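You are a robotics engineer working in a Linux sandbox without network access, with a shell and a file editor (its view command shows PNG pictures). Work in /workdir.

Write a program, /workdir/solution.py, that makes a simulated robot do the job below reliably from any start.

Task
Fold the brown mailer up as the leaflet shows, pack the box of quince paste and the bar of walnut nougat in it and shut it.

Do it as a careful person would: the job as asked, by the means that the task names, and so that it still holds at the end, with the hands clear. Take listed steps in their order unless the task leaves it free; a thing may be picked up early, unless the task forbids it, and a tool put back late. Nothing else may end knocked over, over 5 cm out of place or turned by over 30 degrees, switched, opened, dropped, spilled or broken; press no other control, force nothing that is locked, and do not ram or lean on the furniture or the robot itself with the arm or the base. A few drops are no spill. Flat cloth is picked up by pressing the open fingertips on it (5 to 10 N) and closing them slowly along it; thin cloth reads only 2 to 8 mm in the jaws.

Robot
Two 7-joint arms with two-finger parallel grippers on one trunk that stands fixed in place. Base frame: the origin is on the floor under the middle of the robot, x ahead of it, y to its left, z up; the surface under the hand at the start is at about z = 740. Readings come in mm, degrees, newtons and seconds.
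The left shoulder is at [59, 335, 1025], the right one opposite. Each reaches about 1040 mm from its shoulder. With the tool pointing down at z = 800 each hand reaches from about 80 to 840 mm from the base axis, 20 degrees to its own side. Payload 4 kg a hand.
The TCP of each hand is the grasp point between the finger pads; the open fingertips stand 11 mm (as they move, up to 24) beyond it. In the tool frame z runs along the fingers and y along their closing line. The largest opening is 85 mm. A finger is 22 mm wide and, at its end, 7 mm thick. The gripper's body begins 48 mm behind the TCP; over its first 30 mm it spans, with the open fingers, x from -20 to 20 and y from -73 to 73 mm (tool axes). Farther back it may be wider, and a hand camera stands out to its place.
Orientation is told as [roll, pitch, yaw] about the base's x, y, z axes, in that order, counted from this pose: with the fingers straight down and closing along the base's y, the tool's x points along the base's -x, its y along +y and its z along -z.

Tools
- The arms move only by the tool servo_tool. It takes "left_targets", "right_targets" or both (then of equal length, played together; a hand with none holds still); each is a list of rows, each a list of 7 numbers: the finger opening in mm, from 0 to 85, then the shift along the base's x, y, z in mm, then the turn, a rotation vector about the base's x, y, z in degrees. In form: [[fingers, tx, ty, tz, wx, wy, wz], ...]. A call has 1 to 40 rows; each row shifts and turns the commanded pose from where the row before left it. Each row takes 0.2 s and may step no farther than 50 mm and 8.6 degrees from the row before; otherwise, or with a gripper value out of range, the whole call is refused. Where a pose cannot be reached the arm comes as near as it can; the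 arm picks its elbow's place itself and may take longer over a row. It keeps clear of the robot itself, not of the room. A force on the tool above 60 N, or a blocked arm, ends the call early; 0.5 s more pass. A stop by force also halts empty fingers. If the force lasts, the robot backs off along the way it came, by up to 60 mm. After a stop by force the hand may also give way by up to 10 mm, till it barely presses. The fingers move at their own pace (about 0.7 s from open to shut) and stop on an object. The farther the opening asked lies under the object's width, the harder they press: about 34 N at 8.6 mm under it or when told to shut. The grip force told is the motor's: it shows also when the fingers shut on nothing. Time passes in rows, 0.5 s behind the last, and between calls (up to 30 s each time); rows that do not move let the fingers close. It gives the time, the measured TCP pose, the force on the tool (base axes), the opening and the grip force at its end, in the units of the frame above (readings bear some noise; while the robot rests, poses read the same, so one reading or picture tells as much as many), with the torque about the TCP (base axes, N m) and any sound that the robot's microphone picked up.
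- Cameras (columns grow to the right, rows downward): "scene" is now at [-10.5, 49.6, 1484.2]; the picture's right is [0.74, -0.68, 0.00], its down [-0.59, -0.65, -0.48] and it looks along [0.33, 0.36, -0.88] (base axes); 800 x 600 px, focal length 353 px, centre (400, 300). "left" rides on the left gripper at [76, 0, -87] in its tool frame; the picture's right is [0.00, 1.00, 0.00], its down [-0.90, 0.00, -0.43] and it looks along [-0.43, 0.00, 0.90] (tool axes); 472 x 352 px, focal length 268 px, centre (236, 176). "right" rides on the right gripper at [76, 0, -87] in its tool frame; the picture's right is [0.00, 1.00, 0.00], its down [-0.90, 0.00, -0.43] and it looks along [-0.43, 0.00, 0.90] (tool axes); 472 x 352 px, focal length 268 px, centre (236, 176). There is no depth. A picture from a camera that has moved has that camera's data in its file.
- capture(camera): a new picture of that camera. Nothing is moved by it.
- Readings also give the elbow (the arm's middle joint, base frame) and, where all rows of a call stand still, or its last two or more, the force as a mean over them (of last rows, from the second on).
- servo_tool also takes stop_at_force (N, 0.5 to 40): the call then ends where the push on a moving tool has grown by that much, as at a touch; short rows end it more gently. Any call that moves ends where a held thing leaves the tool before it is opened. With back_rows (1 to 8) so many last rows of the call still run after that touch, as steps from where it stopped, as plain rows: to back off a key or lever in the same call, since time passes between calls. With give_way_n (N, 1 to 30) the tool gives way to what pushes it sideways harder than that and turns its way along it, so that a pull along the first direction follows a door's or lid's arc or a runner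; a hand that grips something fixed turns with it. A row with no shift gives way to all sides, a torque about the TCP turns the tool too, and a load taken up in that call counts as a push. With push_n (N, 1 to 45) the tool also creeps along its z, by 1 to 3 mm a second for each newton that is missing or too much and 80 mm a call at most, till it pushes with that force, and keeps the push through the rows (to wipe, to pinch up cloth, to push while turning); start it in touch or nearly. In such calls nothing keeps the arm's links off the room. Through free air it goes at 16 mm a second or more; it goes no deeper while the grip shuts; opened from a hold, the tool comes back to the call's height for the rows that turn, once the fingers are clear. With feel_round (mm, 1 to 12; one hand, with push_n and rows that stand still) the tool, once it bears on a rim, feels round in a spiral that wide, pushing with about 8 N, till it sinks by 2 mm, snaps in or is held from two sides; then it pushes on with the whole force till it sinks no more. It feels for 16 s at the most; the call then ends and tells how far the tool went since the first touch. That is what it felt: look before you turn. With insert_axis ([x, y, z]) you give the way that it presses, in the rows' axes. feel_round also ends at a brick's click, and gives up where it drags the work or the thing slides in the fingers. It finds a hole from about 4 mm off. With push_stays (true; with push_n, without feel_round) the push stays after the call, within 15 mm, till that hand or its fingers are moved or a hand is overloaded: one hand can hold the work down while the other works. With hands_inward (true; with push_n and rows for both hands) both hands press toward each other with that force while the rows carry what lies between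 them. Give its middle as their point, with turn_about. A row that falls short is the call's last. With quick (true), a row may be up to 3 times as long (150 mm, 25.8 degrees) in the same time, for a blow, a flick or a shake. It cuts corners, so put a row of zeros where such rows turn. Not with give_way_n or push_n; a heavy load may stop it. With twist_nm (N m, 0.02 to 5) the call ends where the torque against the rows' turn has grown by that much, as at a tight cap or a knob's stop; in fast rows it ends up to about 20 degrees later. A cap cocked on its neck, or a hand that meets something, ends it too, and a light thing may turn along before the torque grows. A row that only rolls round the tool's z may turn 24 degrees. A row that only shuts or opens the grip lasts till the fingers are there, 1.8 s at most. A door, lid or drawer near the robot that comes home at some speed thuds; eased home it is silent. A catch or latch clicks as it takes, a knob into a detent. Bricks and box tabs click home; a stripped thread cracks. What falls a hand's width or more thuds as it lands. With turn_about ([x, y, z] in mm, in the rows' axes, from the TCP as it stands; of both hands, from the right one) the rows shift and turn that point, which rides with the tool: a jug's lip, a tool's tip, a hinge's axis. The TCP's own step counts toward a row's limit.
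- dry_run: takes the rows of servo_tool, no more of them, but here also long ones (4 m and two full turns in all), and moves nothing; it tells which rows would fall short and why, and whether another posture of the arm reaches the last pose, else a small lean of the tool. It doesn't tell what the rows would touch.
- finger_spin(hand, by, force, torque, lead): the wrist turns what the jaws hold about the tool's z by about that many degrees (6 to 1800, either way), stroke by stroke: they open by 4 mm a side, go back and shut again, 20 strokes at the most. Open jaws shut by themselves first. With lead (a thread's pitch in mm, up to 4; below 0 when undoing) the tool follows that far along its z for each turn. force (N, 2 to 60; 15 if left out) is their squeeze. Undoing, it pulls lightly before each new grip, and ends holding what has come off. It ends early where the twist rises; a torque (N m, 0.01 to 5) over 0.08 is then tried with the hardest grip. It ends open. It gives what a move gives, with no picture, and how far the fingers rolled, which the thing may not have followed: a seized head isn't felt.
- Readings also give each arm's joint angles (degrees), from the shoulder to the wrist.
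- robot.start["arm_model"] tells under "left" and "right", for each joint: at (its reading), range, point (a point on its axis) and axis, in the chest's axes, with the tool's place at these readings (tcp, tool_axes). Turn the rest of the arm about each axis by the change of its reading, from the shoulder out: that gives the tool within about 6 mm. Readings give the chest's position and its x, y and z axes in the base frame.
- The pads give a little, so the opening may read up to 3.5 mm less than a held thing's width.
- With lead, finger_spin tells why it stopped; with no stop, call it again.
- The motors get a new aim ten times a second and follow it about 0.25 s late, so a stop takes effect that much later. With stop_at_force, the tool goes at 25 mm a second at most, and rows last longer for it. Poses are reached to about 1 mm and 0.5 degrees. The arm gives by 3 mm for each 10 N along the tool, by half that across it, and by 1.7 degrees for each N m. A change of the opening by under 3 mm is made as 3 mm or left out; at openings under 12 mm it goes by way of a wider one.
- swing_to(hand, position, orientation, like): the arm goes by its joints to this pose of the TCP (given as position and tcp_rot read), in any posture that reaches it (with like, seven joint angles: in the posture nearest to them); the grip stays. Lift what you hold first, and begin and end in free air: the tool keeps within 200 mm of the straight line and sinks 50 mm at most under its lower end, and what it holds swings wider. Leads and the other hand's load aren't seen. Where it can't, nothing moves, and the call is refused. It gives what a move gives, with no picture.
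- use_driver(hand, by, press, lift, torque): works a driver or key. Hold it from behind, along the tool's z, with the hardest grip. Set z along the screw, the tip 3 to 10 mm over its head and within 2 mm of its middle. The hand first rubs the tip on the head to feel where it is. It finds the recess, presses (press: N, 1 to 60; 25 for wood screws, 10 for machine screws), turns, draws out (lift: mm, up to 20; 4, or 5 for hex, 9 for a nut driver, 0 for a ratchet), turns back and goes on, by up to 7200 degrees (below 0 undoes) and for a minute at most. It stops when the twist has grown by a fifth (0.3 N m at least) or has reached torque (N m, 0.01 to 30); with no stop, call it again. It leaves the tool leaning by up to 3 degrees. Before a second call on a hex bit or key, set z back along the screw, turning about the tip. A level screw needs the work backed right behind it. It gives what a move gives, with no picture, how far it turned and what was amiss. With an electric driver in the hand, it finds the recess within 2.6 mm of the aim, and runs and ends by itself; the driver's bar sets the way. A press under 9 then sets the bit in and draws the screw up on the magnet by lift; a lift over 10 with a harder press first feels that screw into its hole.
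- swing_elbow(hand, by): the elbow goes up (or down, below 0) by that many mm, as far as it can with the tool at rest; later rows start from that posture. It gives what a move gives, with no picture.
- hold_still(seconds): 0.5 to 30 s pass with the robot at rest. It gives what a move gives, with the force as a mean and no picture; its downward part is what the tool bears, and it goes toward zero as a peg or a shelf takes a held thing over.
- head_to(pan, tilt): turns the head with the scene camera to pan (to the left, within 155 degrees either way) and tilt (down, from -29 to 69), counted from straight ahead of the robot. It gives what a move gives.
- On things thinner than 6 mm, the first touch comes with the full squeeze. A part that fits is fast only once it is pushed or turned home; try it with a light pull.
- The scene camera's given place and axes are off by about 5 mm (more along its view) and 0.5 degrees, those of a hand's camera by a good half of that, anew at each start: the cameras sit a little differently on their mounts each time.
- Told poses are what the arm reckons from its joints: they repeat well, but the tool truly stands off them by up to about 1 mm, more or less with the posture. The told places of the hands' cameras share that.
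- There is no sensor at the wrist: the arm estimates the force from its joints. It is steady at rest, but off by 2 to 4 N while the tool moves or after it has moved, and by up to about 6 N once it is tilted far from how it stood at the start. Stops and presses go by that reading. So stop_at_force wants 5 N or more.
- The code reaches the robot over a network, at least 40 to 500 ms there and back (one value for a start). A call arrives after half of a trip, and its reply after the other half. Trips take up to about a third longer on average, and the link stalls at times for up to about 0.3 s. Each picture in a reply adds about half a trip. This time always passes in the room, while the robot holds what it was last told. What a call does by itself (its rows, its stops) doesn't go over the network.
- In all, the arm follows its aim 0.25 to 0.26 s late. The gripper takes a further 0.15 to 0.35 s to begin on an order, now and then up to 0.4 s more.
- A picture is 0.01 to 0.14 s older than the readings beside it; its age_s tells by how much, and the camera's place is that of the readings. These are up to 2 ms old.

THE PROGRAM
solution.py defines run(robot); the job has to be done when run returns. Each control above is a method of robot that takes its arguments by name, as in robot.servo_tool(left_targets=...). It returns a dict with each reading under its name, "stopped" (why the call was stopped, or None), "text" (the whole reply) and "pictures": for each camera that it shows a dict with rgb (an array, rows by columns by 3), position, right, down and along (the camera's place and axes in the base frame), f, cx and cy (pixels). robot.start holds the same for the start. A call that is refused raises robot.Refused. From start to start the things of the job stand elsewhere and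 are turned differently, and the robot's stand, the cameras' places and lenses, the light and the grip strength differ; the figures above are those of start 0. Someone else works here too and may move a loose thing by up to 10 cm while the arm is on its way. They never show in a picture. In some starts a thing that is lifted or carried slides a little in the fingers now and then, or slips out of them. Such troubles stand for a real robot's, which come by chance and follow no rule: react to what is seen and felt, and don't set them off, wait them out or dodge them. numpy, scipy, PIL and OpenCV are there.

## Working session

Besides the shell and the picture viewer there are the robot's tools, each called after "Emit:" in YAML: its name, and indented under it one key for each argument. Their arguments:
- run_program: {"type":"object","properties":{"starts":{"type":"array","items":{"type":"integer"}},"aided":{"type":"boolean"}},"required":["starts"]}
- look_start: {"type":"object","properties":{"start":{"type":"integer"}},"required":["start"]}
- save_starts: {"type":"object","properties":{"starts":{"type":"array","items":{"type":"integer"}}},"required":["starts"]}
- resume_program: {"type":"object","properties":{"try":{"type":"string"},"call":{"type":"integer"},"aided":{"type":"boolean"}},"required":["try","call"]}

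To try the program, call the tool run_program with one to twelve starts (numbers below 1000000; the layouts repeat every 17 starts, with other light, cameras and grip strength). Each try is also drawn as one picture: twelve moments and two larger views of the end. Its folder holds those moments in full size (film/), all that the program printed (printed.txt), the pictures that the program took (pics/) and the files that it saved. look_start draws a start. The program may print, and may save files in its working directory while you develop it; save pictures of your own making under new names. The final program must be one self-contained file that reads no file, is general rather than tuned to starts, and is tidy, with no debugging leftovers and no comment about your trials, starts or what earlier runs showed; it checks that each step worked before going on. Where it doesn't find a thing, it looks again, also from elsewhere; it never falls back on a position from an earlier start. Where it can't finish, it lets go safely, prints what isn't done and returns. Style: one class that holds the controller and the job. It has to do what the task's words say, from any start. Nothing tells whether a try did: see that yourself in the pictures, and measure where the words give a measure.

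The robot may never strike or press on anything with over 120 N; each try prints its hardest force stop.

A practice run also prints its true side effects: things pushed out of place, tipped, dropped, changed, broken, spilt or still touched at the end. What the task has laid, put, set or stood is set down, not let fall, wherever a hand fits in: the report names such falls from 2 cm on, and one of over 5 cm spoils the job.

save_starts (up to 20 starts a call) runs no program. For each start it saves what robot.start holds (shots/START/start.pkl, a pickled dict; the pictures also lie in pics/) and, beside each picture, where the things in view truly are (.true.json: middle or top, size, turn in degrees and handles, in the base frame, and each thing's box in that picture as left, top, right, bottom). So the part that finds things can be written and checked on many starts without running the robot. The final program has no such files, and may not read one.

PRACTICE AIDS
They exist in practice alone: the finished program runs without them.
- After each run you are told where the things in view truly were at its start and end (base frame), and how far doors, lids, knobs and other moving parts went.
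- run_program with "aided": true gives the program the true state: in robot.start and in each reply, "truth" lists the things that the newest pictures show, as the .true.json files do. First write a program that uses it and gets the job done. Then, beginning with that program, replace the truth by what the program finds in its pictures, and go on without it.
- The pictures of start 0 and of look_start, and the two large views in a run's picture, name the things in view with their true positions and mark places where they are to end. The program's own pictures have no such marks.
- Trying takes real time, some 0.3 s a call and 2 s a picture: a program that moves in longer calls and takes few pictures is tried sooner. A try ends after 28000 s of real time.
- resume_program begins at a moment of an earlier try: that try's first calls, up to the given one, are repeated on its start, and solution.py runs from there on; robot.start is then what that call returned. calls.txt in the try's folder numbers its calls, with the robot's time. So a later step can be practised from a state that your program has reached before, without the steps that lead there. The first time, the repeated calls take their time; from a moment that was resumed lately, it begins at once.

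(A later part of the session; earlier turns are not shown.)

```bash
cd /workdir && cat src/p0.py src/p1.py
```

```text
"""Folds the mailer, packs the quince paste and the nougat in it, and shuts it.

Lengths are in mm, angles in degrees, forces in N. The mailer's frame has its origin on the
table under the middle of the mailer's floor, with X toward the lid and Y to the left.
A "place" is (x, y, heading) of a thing on the table, in the base frame.
"""
from contextlib import suppress
from itertools import product

import cv2
import numpy as np
from scipy.optimize import least_squares
from scipy.spatial.transform import Rotation

LEFT, RIGHT = 'left', 'right'
SIGN = {LEFT: 1, RIGHT: -1}
OTHER = {LEFT: RIGHT, RIGHT: LEFT}
TABLE = 740.0
DOWN = np.diag([-1.0, 1.0, -1.0])
ARM_REACH = 716  # from shoulder to wrist, with a little to spare
WRIST_TO_TCP = 310
YAW_ALONG = {LEFT: -360, RIGHT: 0}  # jaws close along Y, camera toward the robot
YAW_ACROSS = {LEFT: -270, RIGHT: -90}  # jaws close along X, camera toward the other hand
ELBOW = {LEFT: 45, RIGHT: 15}  # how far it is swivelled outward
ELBOW_OUT = {LEFT: (-35, 55, -45, 90, 40, 55, 0), RIGHT: (35, 45, -30, 80, 25, 60, 0)}

# Entries of a hand's pose vector, see pose().
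YAW, GAP, GRIP = 3, 6, 9

TRAY, QUINCE, NOUGAT = 'tray', 'box of quince paste', 'bar of walnut nougat'
SIZE = {TRAY: (240, 140, 12), QUINCE: (75, 50, 19), NOUGAT: (100, 32, 18)}
TRAY_FLOOR = 4
# How a sweet is taken: its size between the jaws, their opening, the hand's yaw against the
# sweet's length, and how far the sweet's middle lies from the jaws.
GRASP = {QUINCE: (75, 85, -270, 0), NOUGAT: (32, 52, -180, -18)}
# Where it is set down in the box, with the yaw and the lean that keep the hand off the walls.
BERTH = {QUINCE: ((27, 8), -360, (-8, 0)), NOUGAT: ((-22, -22), -270, (15, 0))}
CARD = 3
LID_HINGE = np.array([57.6, 66.4])  # X and height, once the walls are up
LID_LENGTH = 109.7
CLEAR = 270  # fingertips this high pass over the standing lid
CARD_TINT = 0.11  # how much yellower than the table the card looks, see tint()

PLAN_STEP = 4  # a grid over the table, for searching and for finding room
PLAN = np.dstack(np.meshgrid(np.arange(40, 1240, PLAN_STEP), np.arange(-800, 1280, PLAN_STEP)))


def vec(*values):
    return np.array(values, float)


def unit(angle):
    return vec(np.cos(np.radians(angle)), np.sin(np.radians(angle)))


def bearing(direction):
    return np.degrees(np.arctan2(direction[1], direction[0]))


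def wrap(angle, period=360):
    return (angle + period / 2) % period - period / 2


def turn(*rotation_vector):
    return Rotation.from_rotvec(rotation_vector, degrees=True).as_matrix()


def chain(lengths, bends):
    """End of a row of hinged panels, seen along the hinges."""
    return sum(length * unit(angle) for length, angle in zip(lengths, np.cumsum(bends)))


def on_table(place, points):
    """Base-frame coordinates of points given in the frame of a place."""
    return np.asarray(points, float) @ turn(0, 0, place[2]).T + (place[0], place[1], TABLE)


def pose(point, yaw, lean=(0, 0), gap=0, offset=(0, 0), grip=None):
    """A hand's pose as a vector that can be interpolated.

    point lies level with the fingertips, offset (tool x, y) from their middle. lean is the
    way and the angle by which the wrist leans. gap is the opening that the fingers will
    have, grip the opening that is asked for.
    """
    return vec(*point, yaw, *lean, gap, *offset, gap if grip is None else grip)


RIGHT_PARK = pose((330, -480, TABLE + 310), -70)
LEFT_PARK = pose((450, 600, TABLE + 340), -90)


def raised(q, height):
    return q + np.eye(len(q))[2] * height


def jaws(q, gap, grip=None):
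    q = q.copy()
    q[GAP], q[GRIP] = gap, gap if grip is None else grip
    return q


def tip_in_tool(q):
    """The pose's point in the tool frame: the fingertips advance as they close."""
    return vec(q[7], q[8], np.sqrt(57 ** 2 - (q[GAP] / 2 - 5.5) ** 2) - 32.6)


def tool_frame(q):
    axes = turn(-q[5], q[4], 0) @ turn(0, 0, q[YAW]) @ DOWN
    return q[:3] - axes @ tip_in_tool(q), axes


def lean_and_yaw(rotation):
    """Splits a rotation of the upright hand into a yaw and a following lean."""
    wrist = rotation[:, 2]
    lean = unit(bearing(wrist)) * np.degrees(np.arccos(np.clip(wrist[2], -1, 1)))
    return lean, bearing((turn(lean[1], -lean[0], 0) @ rotation)[:, 0])


def rectangle(x0, x1, y0, y1):
    return [(x0, y0), (x1, y0), (x1, y1), (x0, y1)]


def prism(outline, bottom, top):
    return np.array([(x, y, z) for x, y in outline for z in (bottom, top)], float)


def block(name, place, floor=0):
    length, width, height = SIZE[name]
    outline = rectangle(-length / 2, length / 2, -width / 2, width / 2)
    return on_table(place, prism(outline, floor, floor + height))


def on_lid(lid, along, tuck=0, down=0, out=0):
    """(X, height) of a point along the lid, down the tuck flap and out from their face."""
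    return LID_HINGE + chain((along, down, out), (90 + lid, tuck, -90))


def flat_blank():
    """The flaps of the blank: name -> (parent, point of the hinge, way out, outline)."""
    tuck = [(231.3, 78), (270, 78), (284, 72), (290, 58)]
    ear = [(59, 90), (119, 90), (119, 108), (112, 130), (100, 142), (59, 142)]
    wing = [(124, 82), (132, 101), (148, 119), (168, 133), (186, 139), (203, 135), (212, 120),
            (222, 82)]
    flaps = {
        'front wall': ('floor', (-56.5, 0), 180, rectangle(-121, -56.5, -90, 90)),
        'back wall': ('floor', (56.6, 0), 0, rectangle(56.6, 121.6, -90, 90)),
        'lid': ('back wall', (121.6, 0), 0, rectangle(121.6, 231.3, -82, 82)),
        'tuck flap': ('lid', (231.3, 0), 0, tuck + [(x, -y) for x, y in tuck]),
    }
    for side, sign in SIGN.items():
        for name, parent, hinge, outline in (
                ('front ear', 'front wall', 90, [(-x, y) for x, y in ear]),
                ('back ear', 'back wall', 90, ear),
                ('lid wing', 'lid', 82, wing),
                ('outer wall', 'floor', 93.2, rectangle(-57, 57, 93.2, 158.3)),
                ('wall top', f'{side} outer wall', 158.3, rectangle(-57, 57, 158.3, 165.2)),
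                ('inner wall', f'{side} wall top', 165.2, rectangle(-54, 54, 165.2, 228))):
            flaps[f'{side} {name}'] = (parent, (0, sign * hinge), sign * 90,
                                       [(x, sign * y) for x, y in outline])
    return flaps


FLAPS = flat_blank()


def mailer_panels(place, bends):
    """Corner points of every panel, with the hinges bent as given."""
    moves = {'floor': (np.eye(3), np.zeros(3))}
    panels = [prism(rectangle(-56.5, 56.6, -93.2, 93.2), 0, CARD)]
    for name, (parent, hinge, way, outline) in FLAPS.items():
        rotation, shift = moves[parent]
        bend, pivot = turn(*unit(way - 90) * bends[name], 0), vec(*hinge, CARD / 2)
        moves[name] = rotation @ bend, shift + rotation @ (pivot - bend @ pivot)
        panels.append(prism(outline, 0, CARD) @ moves[name][0].T + moves[name][1])
    return [on_table(place, panel) for panel in panels]


def smooth(image, sigma):
    return cv2.GaussianBlur(image.astype(np.float32), (0, 0), sigma)


def grown(mask, pixels):
    """A mask widened by so many pixels, or narrowed where that is below 0."""
    disc = cv2.getStructuringElement(cv2.MORPH_ELLIPSE, (2 * abs(pixels) + 1,) * 2)
    return (cv2.dilate if pixels > 0 else cv2.erode)(mask.astype(np.uint8), disc) > 0


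def painted(size, point_sets):
    """The union of the convex hulls of sets of (column, row) points, with soft edges."""
    canvas = np.zeros((2 * size[0], 2 * size[1]), np.uint8)
    for points in point_sets:
        hull = cv2.convexHull(np.round(np.clip(2 * points + 0.5, -9e3, 9e3) * 16).astype(np.int32))
        cv2.fillConvexPoly(canvas, hull, 255, shift=4)
    return cv2.resize(canvas, size[::-1], interpolation=cv2.INTER_AREA).astype(np.float32) / 255


def plan_mask(bodies):
    """What the bodies cover on the plan of the table."""
    return painted(PLAN.shape[:2], [(body[:, :2] - PLAN[0, 0]) / PLAN_STEP for body in bodies])


class MailerJob:
    """The controller of both arms, their cameras, and the job."""

    def __init__(self, robot):
        self.robot = robot
        self.reading = robot.start
        self.arm_model = robot.start.get('arm_model')
        self.clicked = False
        self.carrying = False
        self.aim = {hand: pose((0, 0, 0), 0, gap=85) for hand in SIGN}
        for hand in SIGN:
            self.sync(hand)
        self.camera_error = np.zeros(6)
        self.place = np.zeros(3)
        self.bends = dict.fromkeys(FLAPS, 0.0)
        self.things = {}
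        self.tray_home = None

    # ------------------------------------------------------------------ arms

    def call(self, control, **arguments):
        reply = getattr(self.robot, control)(**arguments)
        self.reading = {**self.reading, **reply}
        self.clicked |= any(line.startswith('heard') and 'click' in line
                            for line in reply['text'].splitlines())
        return reply

    def gap(self, hand):
        return self.reading[hand + '_finger_gap']

    def force(self, hand):
        return vec(*self.reading[hand + '_force'])

    def measured(self, hand):
        """Where the hand is, in the terms of the pose that it was last sent to."""
        q = self.aim[hand].copy()
        rotation = Rotation.from_euler('xyz', self.reading[hand + '_tcp_rot'],
                                       degrees=True).as_matrix()
        q[4:6], yaw = lean_and_yaw(rotation)
        q[YAW] += wrap(yaw - q[YAW])
        q[:3] = self.reading[hand + '_position'] + rotation @ DOWN @ tip_in_tool(q)
        return q

    def sync(self, hand):
        self.aim[hand] = self.measured(hand)

    def rows(self, hand, poses, mm, degrees, jaw):
        """Servo rows through the poses. With jaw, the opening changes along the way."""
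        rows, start = [], self.aim[hand]
        for end in poses:
            frames = [tool_frame(q) for q in np.linspace(start, end, 5)]
            count = abs(end[GRIP] - start[GRIP]) / jaw if jaw else 1
            for (p0, axes0), (p1, axes1) in zip(frames, frames[1:]):
                angle = np.degrees(Rotation.from_matrix(axes1 @ axes0.T).magnitude())
                count = max(count, 1, 4 * np.linalg.norm(p1 - p0) / mm, 4 * angle / degrees)
            steps = np.linspace(start, end, int(np.ceil(count - 1e-6)) + 1)
            for q0, q1 in zip(steps, steps[1:]):
                (p0, axes0), (p1, axes1) = tool_frame(q0), tool_frame(q1)
                spin = Rotation.from_matrix(axes1 @ axes0.T).as_rotvec(degrees=True)
                opening = np.clip((q1 if jaw else end)[GRIP], 0, 85)
                rows.append(vec(opening, *(p1 - p0), *spin).tolist())
            start = end
        return rows

    def move(self, hand, *poses, mm=42, degrees=8, jaw=0, **options):
        """Moves a hand through the poses. With stop_at_force, tells whether it was free to."""
        rows = self.rows(hand, poses, mm, degrees, jaw)
        for first in range(0, len(rows), 40):
            reply = self.call('servo_tool', **{hand + '_targets': rows[first:first + 40]},
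                              **options)
            if reply['stopped']:
                break
        self.aim[hand] = poses[-1].copy()
        if reply['stopped'] or 'out of reach' in reply['text'] or 'push_n' in options:
            self.sync(hand)
        if not reply['stopped']:
            if np.linalg.norm(self.aim[hand][:3] - poses[-1][:3]) > 25:
                raise RuntimeError(f'the {hand} hand did not end at {poses[-1][:3].round()}')
            return True
        self.sync(OTHER[hand])
        if 'left the tool' in reply['stopped'] and not self.carrying:
            nearest = np.argmin([np.linalg.norm(q[:3] - self.aim[hand][:3]) for q in poses])
            return self.move(hand, *poses[nearest:], mm=mm, degrees=degrees, jaw=jaw, **options)
        if 'stop_at_force' not in options:
            raise RuntimeError(reply['stopped'])
        return False

    def set_jaws(self, hand, gap, grip=None):
        q = jaws(self.aim[hand], gap, grip)
        self.move(hand, q, q, q)

    def press(self, hand, force):
        """Presses along the tool, and keeps the push until this hand moves again."""
        self.move(hand, *[self.aim[hand]] * 5, push_n=force, push_stays=True)

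    def rise(self, hand, height):
        """Straight up, to at least this height over the table."""
        self.sync(hand)
        self.move(hand, raised(self.aim[hand], max(0, TABLE + height - self.aim[hand][2])))
        self.sync(hand)

    def shoulder(self, hand):
        return self.arm_points(hand, self.reading[hand + '_joint angles'])[0][1]

    def headroom(self, hand, q):
        """How much higher than this pose the arm reaches; below 0 if it does not reach it."""
        position, axes = tool_frame(q)
        wrist = position - WRIST_TO_TCP * axes[:, 2] - self.shoulder(hand)
        spare = ARM_REACH ** 2 - wrist[:2] @ wrist[:2]
        return np.sqrt(spare) - wrist[2] if spare > 0 else -1

    def travel(self, hand, q, clear=CLEAR, elbow=None):
        """Goes to a pose: first up, then across at a height that clears things, then down.

        For a wide turn, or to set the elbow, the arm goes across by its joints.
        """
        self.sync(hand)
        now = self.aim[hand]
        top = max(now[2], q[2], TABLE + clear)
        up, over = (raised(end, np.clip(self.headroom(hand, end), 0, top - end[2]))
                    for end in (now, q))
        if elbow is None and abs(q[YAW] - now[YAW]) < 60:
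            self.move(hand, up, over, q)
            return
        if up[2] > now[2] + 10:
            self.move(hand, up)
        self.swing(hand, over, ELBOW[hand] if elbow is None else elbow)
        self.move(hand, over, q)

    def park_right(self):
        """Takes the right hand out to its own side."""
        if self.aim[RIGHT][1] > RIGHT_PARK[1] + 10:
            self.rise(RIGHT, 130)
            self.move(RIGHT, self.aim[RIGHT] - np.eye(10)[1] * 150)
            self.travel(RIGHT, RIGHT_PARK, 0)

    def withdraw(self):
        """Lets go of what the hands hold, and lifts them clear."""
        if self.carrying:
            self.set_down()
        for hand in SIGN:
            self.sync(hand)
            if self.aim[hand][2] < TABLE + CLEAR - 20:
                self.move(hand, raised(self.aim[hand], 3))
                if 1 < self.gap(hand) < 20:
                    self.set_jaws(hand, 26)
                self.rise(hand, CLEAR if hand == LEFT else 130)
        self.park_right()

    def arm_points(self, hand, joints):
        """Points on the joints' axes and the TCP, and the tool's axes, in the base frame."""
        model = self.arm_model[hand]
        rotation, shift, points = np.eye(3), np.zeros(3), []
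        for angle, at, point, axis in zip(joints, model['at'], model['point'], model['axis']):
            points.append(rotation @ point + shift)
            step = turn(*vec(*axis) * (angle - at))
            rotation, shift = rotation @ step, shift + rotation @ (point - step @ point)
        points.append(rotation @ model['tcp'] + shift)
        chest = np.transpose(self.reading['chest axes'])
        return (points @ chest.T + self.reading['chest position'],
                chest @ rotation @ np.transpose(model['tool_axes']))

    def posture(self, hand, q, elbow):
        """Joint angles for a pose, with the elbow swivelled outward by the given angle."""
        position, axes = tool_frame(q)

        def miss(joints):
            points, tool = self.arm_points(hand, joints)
            reach, upper_arm = points[5] - points[1], points[3] - points[1]
            out = np.cross((0, 0, 1), reach)
            top = np.cross(reach, out) / np.linalg.norm(reach)
            swivel = SIGN[hand] * bearing((upper_arm @ top, upper_arm @ out))
            twist = Rotation.from_matrix(tool @ axes.T).as_rotvec(degrees=True)
            return np.r_[points[7] - position, 5 * twist, (swivel - elbow) / 2]

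        seeds = [vec(*ELBOW_OUT[hand][:6], roll) for roll in range(-180, 180, 45)]
        seed = min(seeds, key=lambda joints: abs(miss(joints)[3:6]).sum())
        bounds = (-170, 0, -170, 2, -170, 0, -360), (170, 126, 170, 145, 170, 117, 360)
        return wrap(least_squares(miss, seed, bounds=bounds).x)

    def swing(self, hand, q, elbow):
        """Goes to a pose in free air by the joints, if the robot finds a way for that."""
        position, axes = tool_frame(q)
        orientation = Rotation.from_matrix(axes @ DOWN).as_euler('xyz', degrees=True)
        with suppress(self.robot.Refused):
            self.call('swing_to', hand=hand, position=position.tolist(),
                      orientation=orientation.tolist(), like=self.posture(hand, q, elbow).tolist())
            self.aim[hand] = jaws(q, self.aim[hand][GAP])
            self.sync(hand)

    def at(self, point, yaw, lean=(0, 0), gap=0, offset=(0, 0), grip=None, place=None):
        """A pose given in the mailer's frame, or in that of another place."""
        place = self.place if place is None else place
        lean = turn(0, 0, place[2])[:2, :2] @ lean
        return pose(on_table(place, point), yaw + place[2], lean, gap, offset, grip)

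    def tilted(self, point, yaw, tilt, side, gap=0, offset=(0, 0), grip=None):
        """Like at(), with the wrist leant by side toward +Y and then by tilt toward -X."""
        lean, twist = lean_and_yaw(turn(0, -tilt, 0) @ turn(-side, 0, 0))
        return self.at(point, yaw + twist, lean, gap, offset, grip)
```

```bash
cd /workdir && cat src/p2.py src/p3.py
```

```text
    # ------------------------------------------------------------------ cameras

    def view(self, camera):
        """A new picture, with its colours as (red, yellow, light) against the table's."""
        view = dict(self.call('capture', camera=camera)['pictures'][camera], camera=camera)
        red, green, blue = np.log(smooth(view['rgb'], 0.8) + 2).transpose(2, 0, 1)
        colour = np.array([red - green, green - blue, green])
        wood = (colour[0] > 0.15) & (colour[0] < 0.45) & (colour[1] < 0.75)
        if wood.mean() < 0.01:
            raise RuntimeError(f'the {camera} camera shows no table')
        wood &= green > np.percentile(green[wood], 90) - 0.35
        tint = colour[1] - 2 * colour[0]
        wood &= tint < np.percentile(tint[wood], 50)
        view['colour'] = colour - np.median(colour[:, wood], axis=1)[:, None, None]
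        return view

    def pixels(self, view, points, error=None):
        """Where points show in a view. error is how the left camera sits off its mount."""
        local = (points - view['position']) @ np.transpose([view[axis] for axis in
                                                            ('right', 'down', 'along')])
        if view['camera'] == LEFT:
            error = self.camera_error if error is None else error
            local = (local - error[:3]) @ turn(*error[3:])
        spread = view['f'] * local[..., :2] / np.maximum(local[..., 2:], 1)
        return spread + (view['cx'] - 0.5, view['cy'] - 0.5)

    def silhouette(self, view, bodies, error=None):
        return painted(view['rgb'].shape[:2], [self.pixels(view, body, error) for body in bodies])

    def on_plan(self, view, image, height=0):
        """An image of a view, laid onto the plan at a height over the table."""
        grid = self.pixels(view, np.dstack([PLAN, np.full(PLAN.shape[:2], TABLE + height)]))
        return cv2.remap(image.astype(np.float32), grid.astype(np.float32), None, cv2.INTER_LINEAR)

    @staticmethod
    def tint(view):
        """How card-like each pixel is, whatever its shade, and where table or card show."""
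        red, yellow, light = view['colour']
        wood = (abs(red) < 0.11) & (yellow > -0.14) & (yellow < 0.35) & (light > -0.65)
        return yellow - 2 * red, grown(grown(grown(wood, 1), -1), -2)

    def card_clue(self, view, bodies):
        """1 for card and 0 for table around the expected bodies, and where that is known."""
        tint, known = self.tint(view)
        expected = smooth(self.silhouette(view, bodies), 1.2)
        known &= smooth(expected, 16) > 0.002
        if known.sum() < 500:
            return tint, known * 0
        rows, columns = np.indices(tint.shape) / 300
        terms = np.dstack([expected, rows ** 0, rows, columns, rows ** 2, rows * columns,
                           columns ** 2])
        used = known
        for _ in range(3):
            factors = np.linalg.lstsq(terms[used], tint[used], rcond=None)[0]
            used = known & (abs(smooth((tint - terms @ factors) * known, 2)) < CARD_TINT / 2)
        contrast = np.clip(factors[0], 0.7 * CARD_TINT, 1.5 * CARD_TINT)
        return np.clip((tint - terms[..., 1:] @ factors[1:]) / contrast, -0.5, 1.5), known

    @staticmethod
    def thing_clue(view, name):
        """1 where the tray or a sweet shows and 0 beside it, and where that is known."""
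        red, yellow, light = view['colour']
        white = (red < -0.13) & (light > 0.1)
        orange = (yellow > 0.5) & (red > 0.1) & (light > -1.2)
        robot = grown((red < -0.07) & (light < -1.2), 2)
        if name == TRAY:
            known = ~grown((red < -0.11) | orange, 1) & ~robot
            return np.clip((-0.25 - light) / 0.45, 0, 1), known
        if name == QUINCE:
            return np.maximum(orange, 0.7 * white), ~robot & (orange | ~grown(white, 2))
        return grown(grown(white, 4), -4) * 1.0, ~robot

    def fit(self, views, clue, model, start, spread, step):
        """The values for which the model's silhouettes agree best with the views.

        model gives bodies and a camera error for the values. spread is how far from start
        they are expected, step a change that moves an edge by about a pixel.
        """
        values, start = vec(*start), vec(*start)
        for blur in (6, 3, 1.5):
            clues = [clue(view, model(values)[0]) for view in views]

            def miss(v):
                bodies, error = model(v)
                parts = [smooth(known * (self.silhouette(view, bodies, error) - evidence), blur)
                         for view, (evidence, known) in zip(views, clues)]
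                return np.concatenate([part[::2, ::2].ravel() * blur ** 0.5 for part in parts]
                                      + [(v - start) / spread])

            for _ in range(4):
                now = miss(values)
                slopes = np.transpose([miss(values + d) - miss(values - d) for d in np.diag(step)])
                change = 2 * np.linalg.solve(slopes.T @ slopes, slopes.T @ now)
                values = values - np.clip(change, -3 * blur, 3 * blur) * step
                if abs(change).max() < 0.1 * blur:
                    break
        return values

    @staticmethod
    def search(evidence, bodies_at, headings):
        """The place on the plan where a shape stands out most from its surroundings."""
        best = (-np.inf, None)
        middle = PLAN[PLAN.shape[0] // 2, PLAN.shape[1] // 2]
        for heading in headings:
            shape = plan_mask(bodies_at((*middle, heading)))
            ring = grown(shape > 0.5, 5) & (shape < 0.1)
            score = cv2.filter2D(evidence, -1, shape / shape.sum() - ring / np.float32(ring.sum()),
                                 borderType=cv2.BORDER_CONSTANT)
            spot = np.unravel_index(score.argmax(), score.shape)
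            if score[spot] > best[0]:
                best = score[spot], vec(*PLAN[spot], heading)
        return best

    def find_blank(self, view):
        """The place of the flat blank in a view of the whole table, or None."""
        tint, known = self.tint(view)
        evidence = self.on_plan(view, np.clip(tint / CARD_TINT, -0.5, 1.5) * known)
        score, place = self.search(evidence, lambda place: mailer_panels(place, self.bends),
                                   range(-180, 180, 6))
        self.note('blank', score)
        return place if score > 0.4 else None

    def find_thing(self, view, name):
        """The place of the tray or of a sweet in a view, or None."""
        floor = 0 if name == TRAY else TRAY_FLOOR
        evidence, known = self.thing_clue(view, name)
        seen = known * (2 * evidence - 1) if name == TRAY else evidence
        score, place = self.search(self.on_plan(view, seen, floor + SIZE[name][2]),
                                   lambda place: [block(name, place)], range(0, 180, 10))
        self.note(name, score)
        if score < {TRAY: 0.9, QUINCE: 0.5, NOUGAT: 0.65}[name]:
            return None
        corners = slice(1, None, 2) if name == NOUGAT else slice(None)  # only its top is white
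        return self.fit([view], lambda *_: (evidence, known),
                        lambda place: ([block(name, place, floor)[corners]], None),
                        place, (20, 20, 15), (0.8, 0.8, 1))

    def fit_mailer(self, views, hinges=(), calibrate=False):
        """Updates the mailer's place and the named hinges, or the left camera's error."""
        def model(values):
            bends = {**self.bends, **dict(zip(hinges, values[3:]))}
            return mailer_panels(values[:3], bends), values[3:] if calibrate else None

        if calibrate:
            rest = self.camera_error, [3] * 3 + [0.35] * 3, [1] * 3 + [0.2] * 3
        else:
            rest = [self.bends[name] for name in hinges], [2] * len(hinges), [1.5] * len(hinges)
        values = self.fit(views, self.card_clue, model, np.r_[self.place, rest[0]],
                          np.r_[30, 30, 10, rest[1]], np.r_[1, 1, 0.4, rest[2]])
        self.place = values[:3]
        self.bends.update(zip(hinges, values[3:]))
        if calibrate:
            self.camera_error = values[3:]

    def look(self, point, yaw, height):
        """A view of a point on the table, with the left fingertips this high over it."""
        point = vec(*point[:2], TABLE)
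        offset = vec(*unit(yaw) * (50 - 0.25 * height), height)
        for angle in range(0, 45, 3):
            lean = angle * unit(bearing(self.shoulder(LEFT) - point))
            q = pose(point + turn(-lean[1], lean[0], 0) @ offset, yaw, lean, 85)
            if self.headroom(LEFT, q) > 0:
                break
        self.travel(LEFT, q)
        return self.view(LEFT)

    def check_mailer(self, choices, loose=(), point=(20, 0), yaw=-270, height=280):
        """Looks at the mailer, and measures its place and the angles of some hinges.

        choices gives, for hinges that were worked on, angles that they may have been left at.
        The loose ones are known to within a few degrees.
        """
        view = self.look(on_table(self.place, (*point, 0)), yaw + self.place[2], height)
        tint, known = self.tint(view)
        evidence = np.clip(tint / CARD_TINT, -0.5, 1.5)

        def mismatch(angles):
            bodies = mailer_panels(self.place, {**self.bends, **dict(zip(choices, angles))})
            return (known * self.silhouette(view, bodies) * (0.5 - evidence)).sum()

        self.bends.update(zip(choices, min(product(*choices.values()), key=mismatch)))
        self.fit_mailer([view], [*choices, *loose])
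        self.note('check', [*choices, *loose])
        return view

    def survey(self):
        """Finds the blank, the tray and the free part of the table, with the arms aside."""
        self.travel(RIGHT, RIGHT_PARK, elbow=ELBOW[RIGHT])
        self.travel(LEFT, LEFT_PARK, elbow=ELBOW[LEFT])
        for pan, tilt in ((22, 55), (45, 50), (-5, 50), (22, 35)):
            self.call('head_to', pan=pan, tilt=tilt)
            view = self.view('scene')
            blank, tray = self.find_blank(view), self.find_thing(view, TRAY)
            if blank is not None and tray is not None:
                break
        else:
            raise RuntimeError('the blank and the tray were not both found')
        self.place, self.things[TRAY] = blank, tray
        self.fit_mailer([view])
        self.map_table(view)

    def map_table(self, view):
        """Finds the table's front and right edges, and what stands on the table."""
        def edge(profile, coordinates, inside, least):
            step = abs(profile[:, 4:] - profile[:, :-4]).T @ (3, 2, 1)
            peaks = coordinates[3:-2][(step[1:] > least) & (step[1:] > step[:-1])]
            if not (peaks < inside).any():
                raise RuntimeError('an edge of the table was not found')
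            return peaks[peaks < inside].max()

        colour = np.array([self.on_plan(view, part) for part in view['colour']])
        x, y = PLAN[0, :, 0], PLAN[:, 0, 1]
        tray = block(TRAY, self.things[TRAY])
        things = grown(plan_mask(mailer_panels(self.place, self.bends) + [tray]) > 0, 3)
        near = (x > self.place[0] - 120) & (x < self.place[0] + 280)
        self.right_edge = edge(np.median(colour[:, :, near], 2), y, tray[:, 1].min() - 15, 0.4)
        near = (y > self.right_edge + 30) & (y < self.right_edge + 600)
        self.front_edge = edge(np.median(colour[:, near], 1), x, self.place[0] - 80, 0.56)
        standing = (smooth(colour[0], 1) < -0.14) & ~things & (x > self.front_edge + 40)
        self.blocked = grown(grown(standing & (y[:, None] > self.right_edge + 40), 8), -8)

    def note(self, *a): pass


    # ------------------------------------------------------------------ making room

    def until(self, done, action, check, what, tries=3):
        """Repeats an action, and a look at what came of it, until it has worked."""
        for _ in range(tries):
            if done():
                return
            try:
                action()
            except (RuntimeError, self.robot.Refused) as hitch:
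                print(f'A try to {what} broke off: {hitch}')
                self.withdraw()
            check()
        if not done():
            raise RuntimeError(f'could not {what}')

    def choose_work_spots(self):
        """Places that both hands reach: one for the flat blank, one for the half-made box.

        Tells whether the tray is in their way.
        """
        def bodies(place):
            finger_room = on_table(place, prism(rectangle(280, 332, -62, 42), 0, 0))
            return mailer_panels(place, self.bends) + [finger_room]

        def cost(place):
            hit = (plan_mask(bodies(place)) * self.blocked).sum()
            return 3 * hit + abs(place[1] - 245) + 3 * abs(place[0] - x - 10)

        x = max(self.front_edge + 143, 345)
        y = max(self.right_edge + 245, 221)
        self.blank_spot = min((vec(x + dx, y + dy, 0) for dx in (0, 5, 10)
                               for dy in range(0, 121, 8)), key=cost)
        self.box_spot = vec(495, max(self.right_edge + 245, 240), 0)
        room = plan_mask(bodies(self.blank_spot) + bodies(self.box_spot)) > 0
        return (grown(room, 20) * plan_mask([block(TRAY, self.things[TRAY])])).any()

    def locate(self, name):
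        """Finds the tray or a sweet from above; where it is gone, from farther off as well."""
        expected = self.things.get(name, self.things[TRAY])
        for height in (CLEAR, 380, None):
            if height is None:
                self.travel(LEFT, LEFT_PARK)
                expected = self.find_thing(self.view('scene'), name)
                if expected is None:
                    break
            place = self.find_thing(self.look(expected, -180, height or CLEAR), name)
            if place is not None:
                self.things[name] = place
                return
        raise RuntimeError(f'the {name} was not found')

    def slide_tray(self, goal, by_its_end=False):
        """Slides the tray over the table by its rim, until it is seen to be at the goal."""
        def tray():
            x, y, heading = self.things[TRAY]
            return vec(x, y, goal[2] + wrap(heading - goal[2], 180))

        def slide():
            start = tray()
            if by_its_end:
                spot, yaw = (-119, -47), -270
            elif abs(start[2] + goal[2]) < 180:
                spot, yaw = (-60, 69), -180
            else:
                spot, yaw = (60, -69), -360

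            def rim(place, gap, grip=None):
                return self.at((*spot, 5.5), yaw, gap=gap, grip=grip, place=place)

            self.travel(LEFT, raised(rim(start, 26), 25))
            if not self.move(LEFT, rim(start, 26), mm=4, stop_at_force=10):
                raise RuntimeError('a finger landed on the tray')
            self.move(LEFT, *[rim(start, 4, 0)] * 3)
            if self.gap(LEFT) < 1:
                raise RuntimeError('the jaws missed its rim')
            corner = goal
            if abs(start[0] - goal[0]) > 150:
                corner = min(start[0], goal[0]), *(goal if goal[0] > start[0] else start)[1:]
            self.move(LEFT, rim(corner, 4, 0), rim(goal, 4, 0), mm=15, degrees=4)
            self.things[TRAY] = goal.copy()
            self.set_jaws(LEFT, 26)

        self.locate(TRAY)
        if self.tray_home is None:
            self.tray_home = tray()
        self.until(lambda: (abs(tray() - goal) < (10, 10, 4)).all(), slide,
                   lambda: self.locate(TRAY), 'slide the tray', 4)

    def drag_blank(self, goal):
        """Drags the flat blank to the goal with two fingertips pressed on it."""
        def miss():
            self.place[2] = wrap(self.place[2])
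            return goal - self.place

        def drag():
            step = np.clip(miss(), (-120, -220, -35), (120, 220, 35))
            if step[0] < -30:
                step[1:] *= (0.3, 0)  # away from what stands behind it, before it turns
            stroke = 1.25 * step + np.clip(step, (-3, -3, -3), (3, 3, 3))  # the fingertips slip
            yaw = wrap(self.place[2] + 230 - 90, 180) - 230 - self.place[2]
            start = self.at((65, 0, -2), yaw, gap=85)
            self.travel(LEFT, raised(start, 15))
            self.move(LEFT, start, mm=5)
            self.move(LEFT, self.at((65, 0, -2), yaw, gap=85, place=self.place + stroke),
                      mm=12, degrees=3)
            self.place = self.place + step

        self.until(lambda: (abs(miss()) < (5, 9, 3.5)).all(), drag, self.check_blank,
                   'drag the blank', 10)

    def blank_view(self, yaw, height=340):
        return self.look(on_table(self.place, (60, 0, 0)), yaw, height)

    def check_blank(self):
        view = self.blank_view(-90)
        place = self.find_blank(view)
        if place is None:
            self.survey()
            view = self.blank_view(-90)
        else:
            self.place = place
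        self.fit_mailer([view])
        self.note('blank', None)

    def calibrate(self):
        """Views of the blank from three sides tell how the left camera sits on its mount."""
        views = [self.blank_view(yaw, height)
                 for yaw, height in ((-90, 340), (-180, 280), (-270, 340))]
        self.fit_mailer(views, calibrate=True)
        self.note('calibrated', self.camera_error)

    def make_room(self):
        self.survey()
        seen_from_afar = self.place.copy()
        self.check_blank()
        shift = (self.place - seen_from_afar)[:2]
        if np.linalg.norm(shift) < 20:
            self.front_edge, self.right_edge = (self.front_edge, self.right_edge) + shift
            self.blocked = np.roll(self.blocked, np.round(shift / PLAN_STEP).astype(int), (1, 0))
        tray_in_the_way = self.choose_work_spots()
        self.note('spots', (self.front_edge, self.right_edge, *self.blank_spot))
        if tray_in_the_way:
            side = min(self.right_edge + 80, self.blank_spot[1] - 190)
            self.slide_tray(vec(self.blank_spot[0] + 362, side, 0))
        self.drag_blank(self.blank_spot)
        self.calibrate()
```

```bash
cd /workdir && cat src/p4.py
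```

```text
    # ------------------------------------------------------------------ folding the walls

    def pin(self, hand, q, force=40):
        """Holds the blank down with closed fingers. The blank goes along if they creep."""
        self.travel(hand, raised(q, 12), *((CLEAR, ELBOW[LEFT]) if hand == LEFT else (150,)))
        self.move(hand, raised(q, 1.5), mm=6)
        before = self.measured(hand)
        self.press(hand, force)
        self.place[:2] += (self.measured(hand) - before)[:2]

    def lift_edge(self, hand, finger, reach, length, arc):
        """Presses a fingertip against the edge of a flat flap and lifts it by friction.

        finger(x, z) is the pose at x from a hinge, and the edge is expected at reach. arc
        lists angles of the flap, which has the given length, each with how far the aim lies
        inside the edge. Gives the height of the table and the reach, as felt.
        """
        def lag():
            return (self.measured(hand) - self.aim[hand])[:2] @ outward

        outward = unit(bearing(finger(1, 0) - finger(0, 0)))
        push = arc[0][1]
        for _ in range(4):
            self.move(hand, finger(reach + 10, max(self.aim[hand][2] - TABLE, 10)),
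                      finger(reach + 10, 10))
            self.move(hand, finger(reach + 10, -2.5), mm=4)
            ground = self.measured(hand)[2] - TABLE
            felt = reach
            for _ in range(2):
                self.move(hand, finger(felt - push, ground - 3), mm=3)
                felt = np.clip(felt - push + lag(), reach - 6, reach + 6)
                if lag() > push - 2:
                    break
            self.note('edge', (ground, felt, lag()))
            self.move(hand, *[finger(*((felt - length, ground) + (length - inside) * unit(angle)))
                              for angle, inside in arc], mm=2.5 if length < 100 else 4)
            if lag() > 2:
                return ground, felt
            self.note('slipped', None)
        raise RuntimeError('its edge slips off the finger')

    def fold_front_wall(self):
        def finger(x, z, lean=0):
            return self.at((-56.5 - x, -30, z), 0, (-lean, 0), offset=(-11, 0))

        def behind(angle, radius, lean):
            return finger(*(chain((radius, 1.5), (angle, -90)) + (0, 1.5)), lean)

        self.pin(LEFT, self.at((42, -30, CARD), -90, (15, 0)))
        self.travel(RIGHT, finger(72, 100), 0)
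        edge = self.lift_edge(RIGHT, finger, 65, 65, ((10, 15), (20, 15), (32, 14), (46, 10)))[1]
        self.place[:2] += unit(self.place[2]) * (65 - edge)
        self.move(RIGHT, finger(60, 28), finger(72, 18), finger(72, 4), mm=8)
        self.move(RIGHT, *[finger(*((64.5 - push) * unit(angle) - (0, 13)))
                           for angle, push in ((16, 6), (30, 6), (45, 5), (60, 3), (75, 2))], mm=5)
        self.move(RIGHT, behind(90, 50, 0), behind(105, 50, 5), behind(120, 48, 12),
                  behind(135, 46, 18), behind(147, 45, 22), mm=5)
        self.move(RIGHT, behind(157, 45, 22), behind(167, 45, 22), mm=3)
        self.move(RIGHT, finger(-25, 42, 18), finger(-5, 50, 10), finger(35, 60), finger(45, 120),
                  mm=12)

    def check_front_wall(self):
        self.park_right()
        self.check_mailer({'front wall': (0, 15, 30, 72, 82)}, ['left front ear'], (40, 0), -90)
        if self.bends['front wall'] > 65:
            self.bends.update({f'{side} front ear': -22 for side in SIGN})

    def fold_back_wall(self):
        """Lifts the far edge of the lid, takes the lid by its wing and folds it over."""
        def finger(x, z):
            return self.at((56.5 + x, -10, z), -360, offset=(11, 0))

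        def hand(x, z, lean, gap=70, grip=None):
            return self.at((56.5 + x, 110, z), -90, (lean, 0), gap, (0, gap / 2), grip)

        def pushing(wall, lid, lean, overlap=32):
            return hand(*(chain((65, 94), (wall, lid)) - overlap * unit(90 - lean) + (0, 1.5)),
                        lean)

        def holding(wall, along=62, gap=CARD, grip=0, lean=0):
            return hand(*(chain((65, along), (wall, 90 - wall - lean)) + 1.5), lean, gap, grip)

        self.travel(LEFT, finger(200, 280), elbow=60)
        self.pin(RIGHT, self.at((-22, -10, 5), 0, (-12, 0)))
        self.move(LEFT, finger(241, 150))
        edge = self.lift_edge(LEFT, finger, 233.5, 233.5,
                              ((4, 8), (8, 8.5), (14, 9), (22, 11), (28, 14)))[1]
        self.place[:2] += unit(self.place[2]) * (edge - 233.5)
        self.move(LEFT, finger(228, 50), finger(240, 30), finger(240, 3), mm=15)
        self.move(LEFT, *[finger(*(228 * unit(angle) - (0, 17)))
                          for angle in (5, 12, 20, 30, 40, 55)], mm=10)
        self.move(LEFT, *[finger(*(radius * unit(angle) - (0, 17)))
                          for angle, radius in ((40, 232), (25, 236), (15, 245))],
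                  finger(235, 130), finger(220, 200), mm=25)
        self.travel(LEFT, hand(180, 200, 12), 0)
        self.move(LEFT, hand(175, 30, 12), hand(168, 5, 12), mm=30)
        self.move(LEFT, pushing(8, 14, 12, 34), pushing(18, 24, 12), pushing(34, 31, 8),
                  pushing(52, 36, 0), mm=10)
        self.move(LEFT, holding(52, gap=10, grip=10), jaw=8)
        self.move(LEFT, *[holding(52)] * 4)
        if self.gap(LEFT) < 1.2:
            raise RuntimeError('the lid is not in the jaws')
        self.move(LEFT, holding(62, 65), holding(75, 68), holding(90, 69), mm=5)
        for along in range(62, 40, -5):
            self.move(LEFT, holding(90, along), mm=4)
            if self.force(LEFT)[2] > 5:
                break
        along = self.measured(LEFT)[2] - TABLE - 66
        self.move(LEFT, *[holding(wall, along) for wall in (90, 105, 120, 130, 140, 150, 160)],
                  mm=5)
        self.move(LEFT, *[holding(wall, along) for wall in (140, 125, 110, 95)],
                  holding(80, along, lean=8), mm=10, degrees=4)
        self.set_jaws(LEFT, 20)
        self.move(LEFT, raised(self.aim[LEFT], 10) + np.r_[70 * unit(self.place[2] + 90), [0] * 8])

    def check_back_wall(self):
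        self.park_right()
        self.check_mailer({'back wall': range(0, 90, 8), 'lid': range(-20, 40, 10)},
                          ['front wall', 'tuck flap'], (40, 0), -90, 300)

    def fold_ear(self, hand, end):
        side, way = SIGN[hand], 1 if end == 'back' else -1
        cos, sin = unit(72 if end == 'back' else 78)
        up, inward, out = vec(way * cos, 0, sin), vec(-way * sin, 0, cos), vec(0, side, 0)

        def behind(angle, clear=0, radius=38):
            along = unit(angle) @ (out, inward)
            normal = unit(angle - 90) @ (out, inward)
            finger = 11 * abs(normal[0]) + 5 * abs(side * normal[1] - normal[2])
            height = np.interp(angle, (45, 110), (30, 18))  # low down, it spares the wall
            point = (way * 56.5, side * 90, 1.5) + height * up + radius * along
            return self.at(point + normal * (1.5 + clear + finger), YAW_ALONG[hand], (0, side * 45))

        self.move(hand, raised(behind(-20, 24, 68), 90), behind(-20, 24, 68), behind(-20, 20))
        self.move(hand, *map(behind, (-20, 0, 20, 45, 70, 90, 110, 130, 145, 160)), mm=7)
        self.move(hand, behind(130, 4), behind(100, 4), behind(70, 8), behind(70, 30),
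                  raised(behind(70, 45), 70), mm=15)

    def fold_ears(self, hand):
        beside = self.at((0, SIGN[hand] * 220, 160), YAW_ALONG[hand], (0, SIGN[hand] * 45))
        if hand == LEFT:
            self.travel(LEFT, beside, elbow=60)
            self.pin(RIGHT, self.at((-15, -10, 5), 0, (-8, 0)))
        else:
            self.pin(LEFT, self.at((-5, 50, CARD), -90))
            self.travel(RIGHT, beside, 0)
        for end in ('back', 'front'):
            if self.bends[f'{hand} {end} ear'] < 50:
                self.fold_ear(hand, end)

    def check_ears(self, hand):
        self.park_right()
        self.check_mailer({f'{hand} {end} ear': (-20, 0, 30, 76) for end in ('back', 'front')},
                          ['front wall', 'back wall', 'lid'], (10, 0),
                          -90 if hand == LEFT else -270, 300)

    def crease_side_wall(self, hand):
        """Lifts a side wall by its edge and creases its inner half down."""
        side = SIGN[hand]

        def finger(y, z, lean=0, gap=0, thickness=6.5):
            return self.at((0, side * (93.2 + y), z), YAW_ALONG[hand], (0, side * lean), gap,
                           (0, -side * (gap / 2 + thickness)))

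        def at_edge(outer, top, inner, push, lean=0):
            point = chain((65.1, 6.9, 62 - push), (outer, top, inner)) + (edge - 134, 1.5)
            return finger(*(point - 14 * unit(90 - lean)), lean)

        def face(outer, inner, down=41):
            return chain((65.1, 6.9, down, 1.5), (outer, 10, inner, -90)) + (0, 1.5)

        ground, edge = self.lift_edge(hand, finger, 134.5, 62,
                                      ((10, 11.5), (20, 11.5), (30, 10.5), (42, 8), (52, 6)))
        self.move(hand, finger(128, 32), finger(142, 20), finger(142, ground + 4), mm=10)
        self.move(hand, at_edge(0, 0, 16, 3), at_edge(3, 8, 25, 3), at_edge(12, 8, 33, 2, 5),
                  at_edge(28, 8, 38, 1, 10), mm=5)
        self.move(hand, finger(*face(48, 38), 10), finger(*face(64, 42), 10, 12),
                  finger(*face(77, 50), 10, 40), mm=7, jaw=5)
        self.move(hand, finger(*face(84, 70), 10, 48), finger(*face(85, 86), 8, 48), mm=6, jaw=5)
        y, z = face(86, 105, 35)
        self.move(hand, finger(y, z, 0, 9.5 - y, 0), mm=3, jaw=3)
        away = finger(*face(77, 55), 10, 60, 22)
        self.move(hand, finger(*face(85, 86), 8, 48), away, raised(away, 70), mm=12, jaw=6)

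    def hold_ears(self):
        """The left hand presses on the left ears and, as it closes, stands both long walls up."""
        def on_ears(angle, radius=61):
            x, z = radius * unit(angle) + (56.5, 1.5)
            return self.at((0, 99, z), -90, gap=2 * x - 7)

        self.travel(LEFT, raised(on_ears(100), 70), 0)
        self.move(LEFT, on_ears(100, 76))
        for angle in (100, 107, 114, 121, 128, 135):
            self.move(LEFT, on_ears(angle), mm=3, jaw=4)
        self.press(LEFT, 22)

    def latch_side_wall(self, hand):
        """Forks the creased wall, folds it double and presses its tabs home with the palm."""
        side, tilt = SIGN[hand], 37

        def behind(outer, lean=25, gap=56, back=0):
            y, z = chain((52, 1.5), (outer, -90)) + (0, 1.5) + back * unit(outer - lean)
            return self.at((28, side * (93.2 + y), z), YAW_ALONG[hand],
                           (0, side * (lean + 90 - outer)), gap, (0, side * gap / 2))

        def fork(gap, z, tilt=tilt, y=1.5, grip=None):
            return self.at((28, side * (93.2 + y), z + 11 * unit(tilt)[1]), YAW_ALONG[hand],
                           (-tilt, 0), gap, (0, side * gap / 2), grip)

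        def push(depth, grip, mm):
            q = raised(self.aim[hand], -depth)
            q[:2] += self.force(hand)[:2] / 2
            q[GRIP] = grip
            self.move(hand, q, mm=mm)

        self.move(hand, raised(behind(50, back=70), 50), behind(46, back=70), behind(46), mm=20)
        self.move(hand, *map(behind, (55, 65, 75, 83, 91)), mm=6)
        self.move(hand, behind(91, 12, 46), fork(35, 53, 0), mm=5, jaw=4, degrees=4)
        self.move(hand, fork(31, 46, 10), fork(30, 34), fork(30, 27), mm=5, jaw=4, degrees=5)
        self.move(hand, fork(21, 20), fork(15, 14), mm=2, jaw=3)
        if hand == RIGHT:
            self.rise(LEFT, 170)
        self.clicked = False
        self.move(hand, fork(10, 12, grip=8.3), mm=0.5)
        for _ in range(9):
            push(5, 8.3, 2)
            if self.clicked or self.force(hand)[2] > 38:
                break
        for grip in (13, 5, 13, 5, 13):
            push(1, grip, 0.4)
            if self.clicked and grip == 13:
                break
        z = self.measured(hand)[2] - TABLE - 11 * unit(tilt)[1]
        self.move(hand, fork(16, z, y=4.5), fork(30, 25, y=12), mm=5)
        self.rise(hand, 130)

    def hold_wall(self, hand, x=0, tilt=0, slide_to=None):
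        """Takes a finished side wall in the jaws and presses the box down by it."""
        def grasp(gap, grip=None):
            return self.at((x, SIGN[hand] * 89.8, 30), YAW_ALONG[hand], (-tilt, 0), gap, grip=grip)

        self.travel(hand, raised(grasp(30), 80), CLEAR if hand == LEFT else 130)
        self.move(hand, grasp(30), mm=25)
        self.move(hand, *[grasp(10, 0)] * 2)
        if not 6 < self.gap(hand) < 14:
            raise RuntimeError(f'the {hand} wall is not where it was seen')
        if slide_to is not None:
            self.place = slide_to.copy()
            self.move(hand, grasp(10, 0), mm=15, degrees=4)
        self.press(hand, 30)
        self.place[:2] += (self.measured(hand) - grasp(10))[:2]

    def let_go_of_wall(self, hand):
        self.sync(hand)
        self.move(hand, raised(self.aim[hand], 10))
        self.set_jaws(hand, 26)
        self.rise(hand, 150)

    def fold_side_wall(self, hand):
        if hand == RIGHT:
            self.pin(LEFT, self.at((-5, 50, CARD), -90))
            self.travel(RIGHT, self.at((0, -240, 120), 0), 0)
        else:
            self.travel(LEFT, self.at((0, 300, CLEAR), self.aim[LEFT][YAW]))
            self.hold_wall(RIGHT, slide_to=self.box_spot)
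            self.travel(LEFT, self.at((0, 240, 140), -360), elbow=60)
        if self.bends[f'{hand} inner wall'] < 40:
            self.crease_side_wall(hand)
        if hand == RIGHT:
            self.hold_ears()
        self.latch_side_wall(hand)
        if hand == LEFT:
            self.let_go_of_wall(RIGHT)

    def check_side_wall(self, hand):
        self.park_right()
        if self.clicked:
            self.clicked = False
            self.bends.update({f'{hand} {name}': 90 for name in (
                'outer wall', 'wall top', 'inner wall', 'front ear', 'back ear')})
            self.bends.update({'front wall': 90, 'back wall': 90, 'lid': -15})
            self.check_mailer({'lid': (-20, -10)}, ['tuck flap'], (10, 0), -270, 300)
        else:
            self.check_mailer({f'{hand} outer wall': range(0, 70, 15),
                               f'{hand} inner wall': range(0, 80, 15)},
                              ['front wall', 'back wall', 'lid'], (10, SIGN[hand] * 60), -270, 300)

    def fold_walls(self):
        bends = self.bends
        self.until(lambda: bends['front wall'] > 65, self.fold_front_wall, self.check_front_wall,
                   'fold the front wall', 5)
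        self.until(lambda: bends['back wall'] > 58, self.fold_back_wall, self.check_back_wall,
                   'fold the back wall', 5)
        for hand in (LEFT, RIGHT):
            self.until(lambda: min(bends[f'{hand} front ear'], bends[f'{hand} back ear']) > 50,
                       lambda: self.fold_ears(hand), lambda: self.check_ears(hand),
                       f'fold the {hand} ears')
        for hand in (RIGHT, LEFT):
            self.until(lambda: bends[f'{hand} wall top'] == 90, lambda: self.fold_side_wall(hand),
                       lambda: self.check_side_wall(hand), f'lock the {hand} wall', 1)
```

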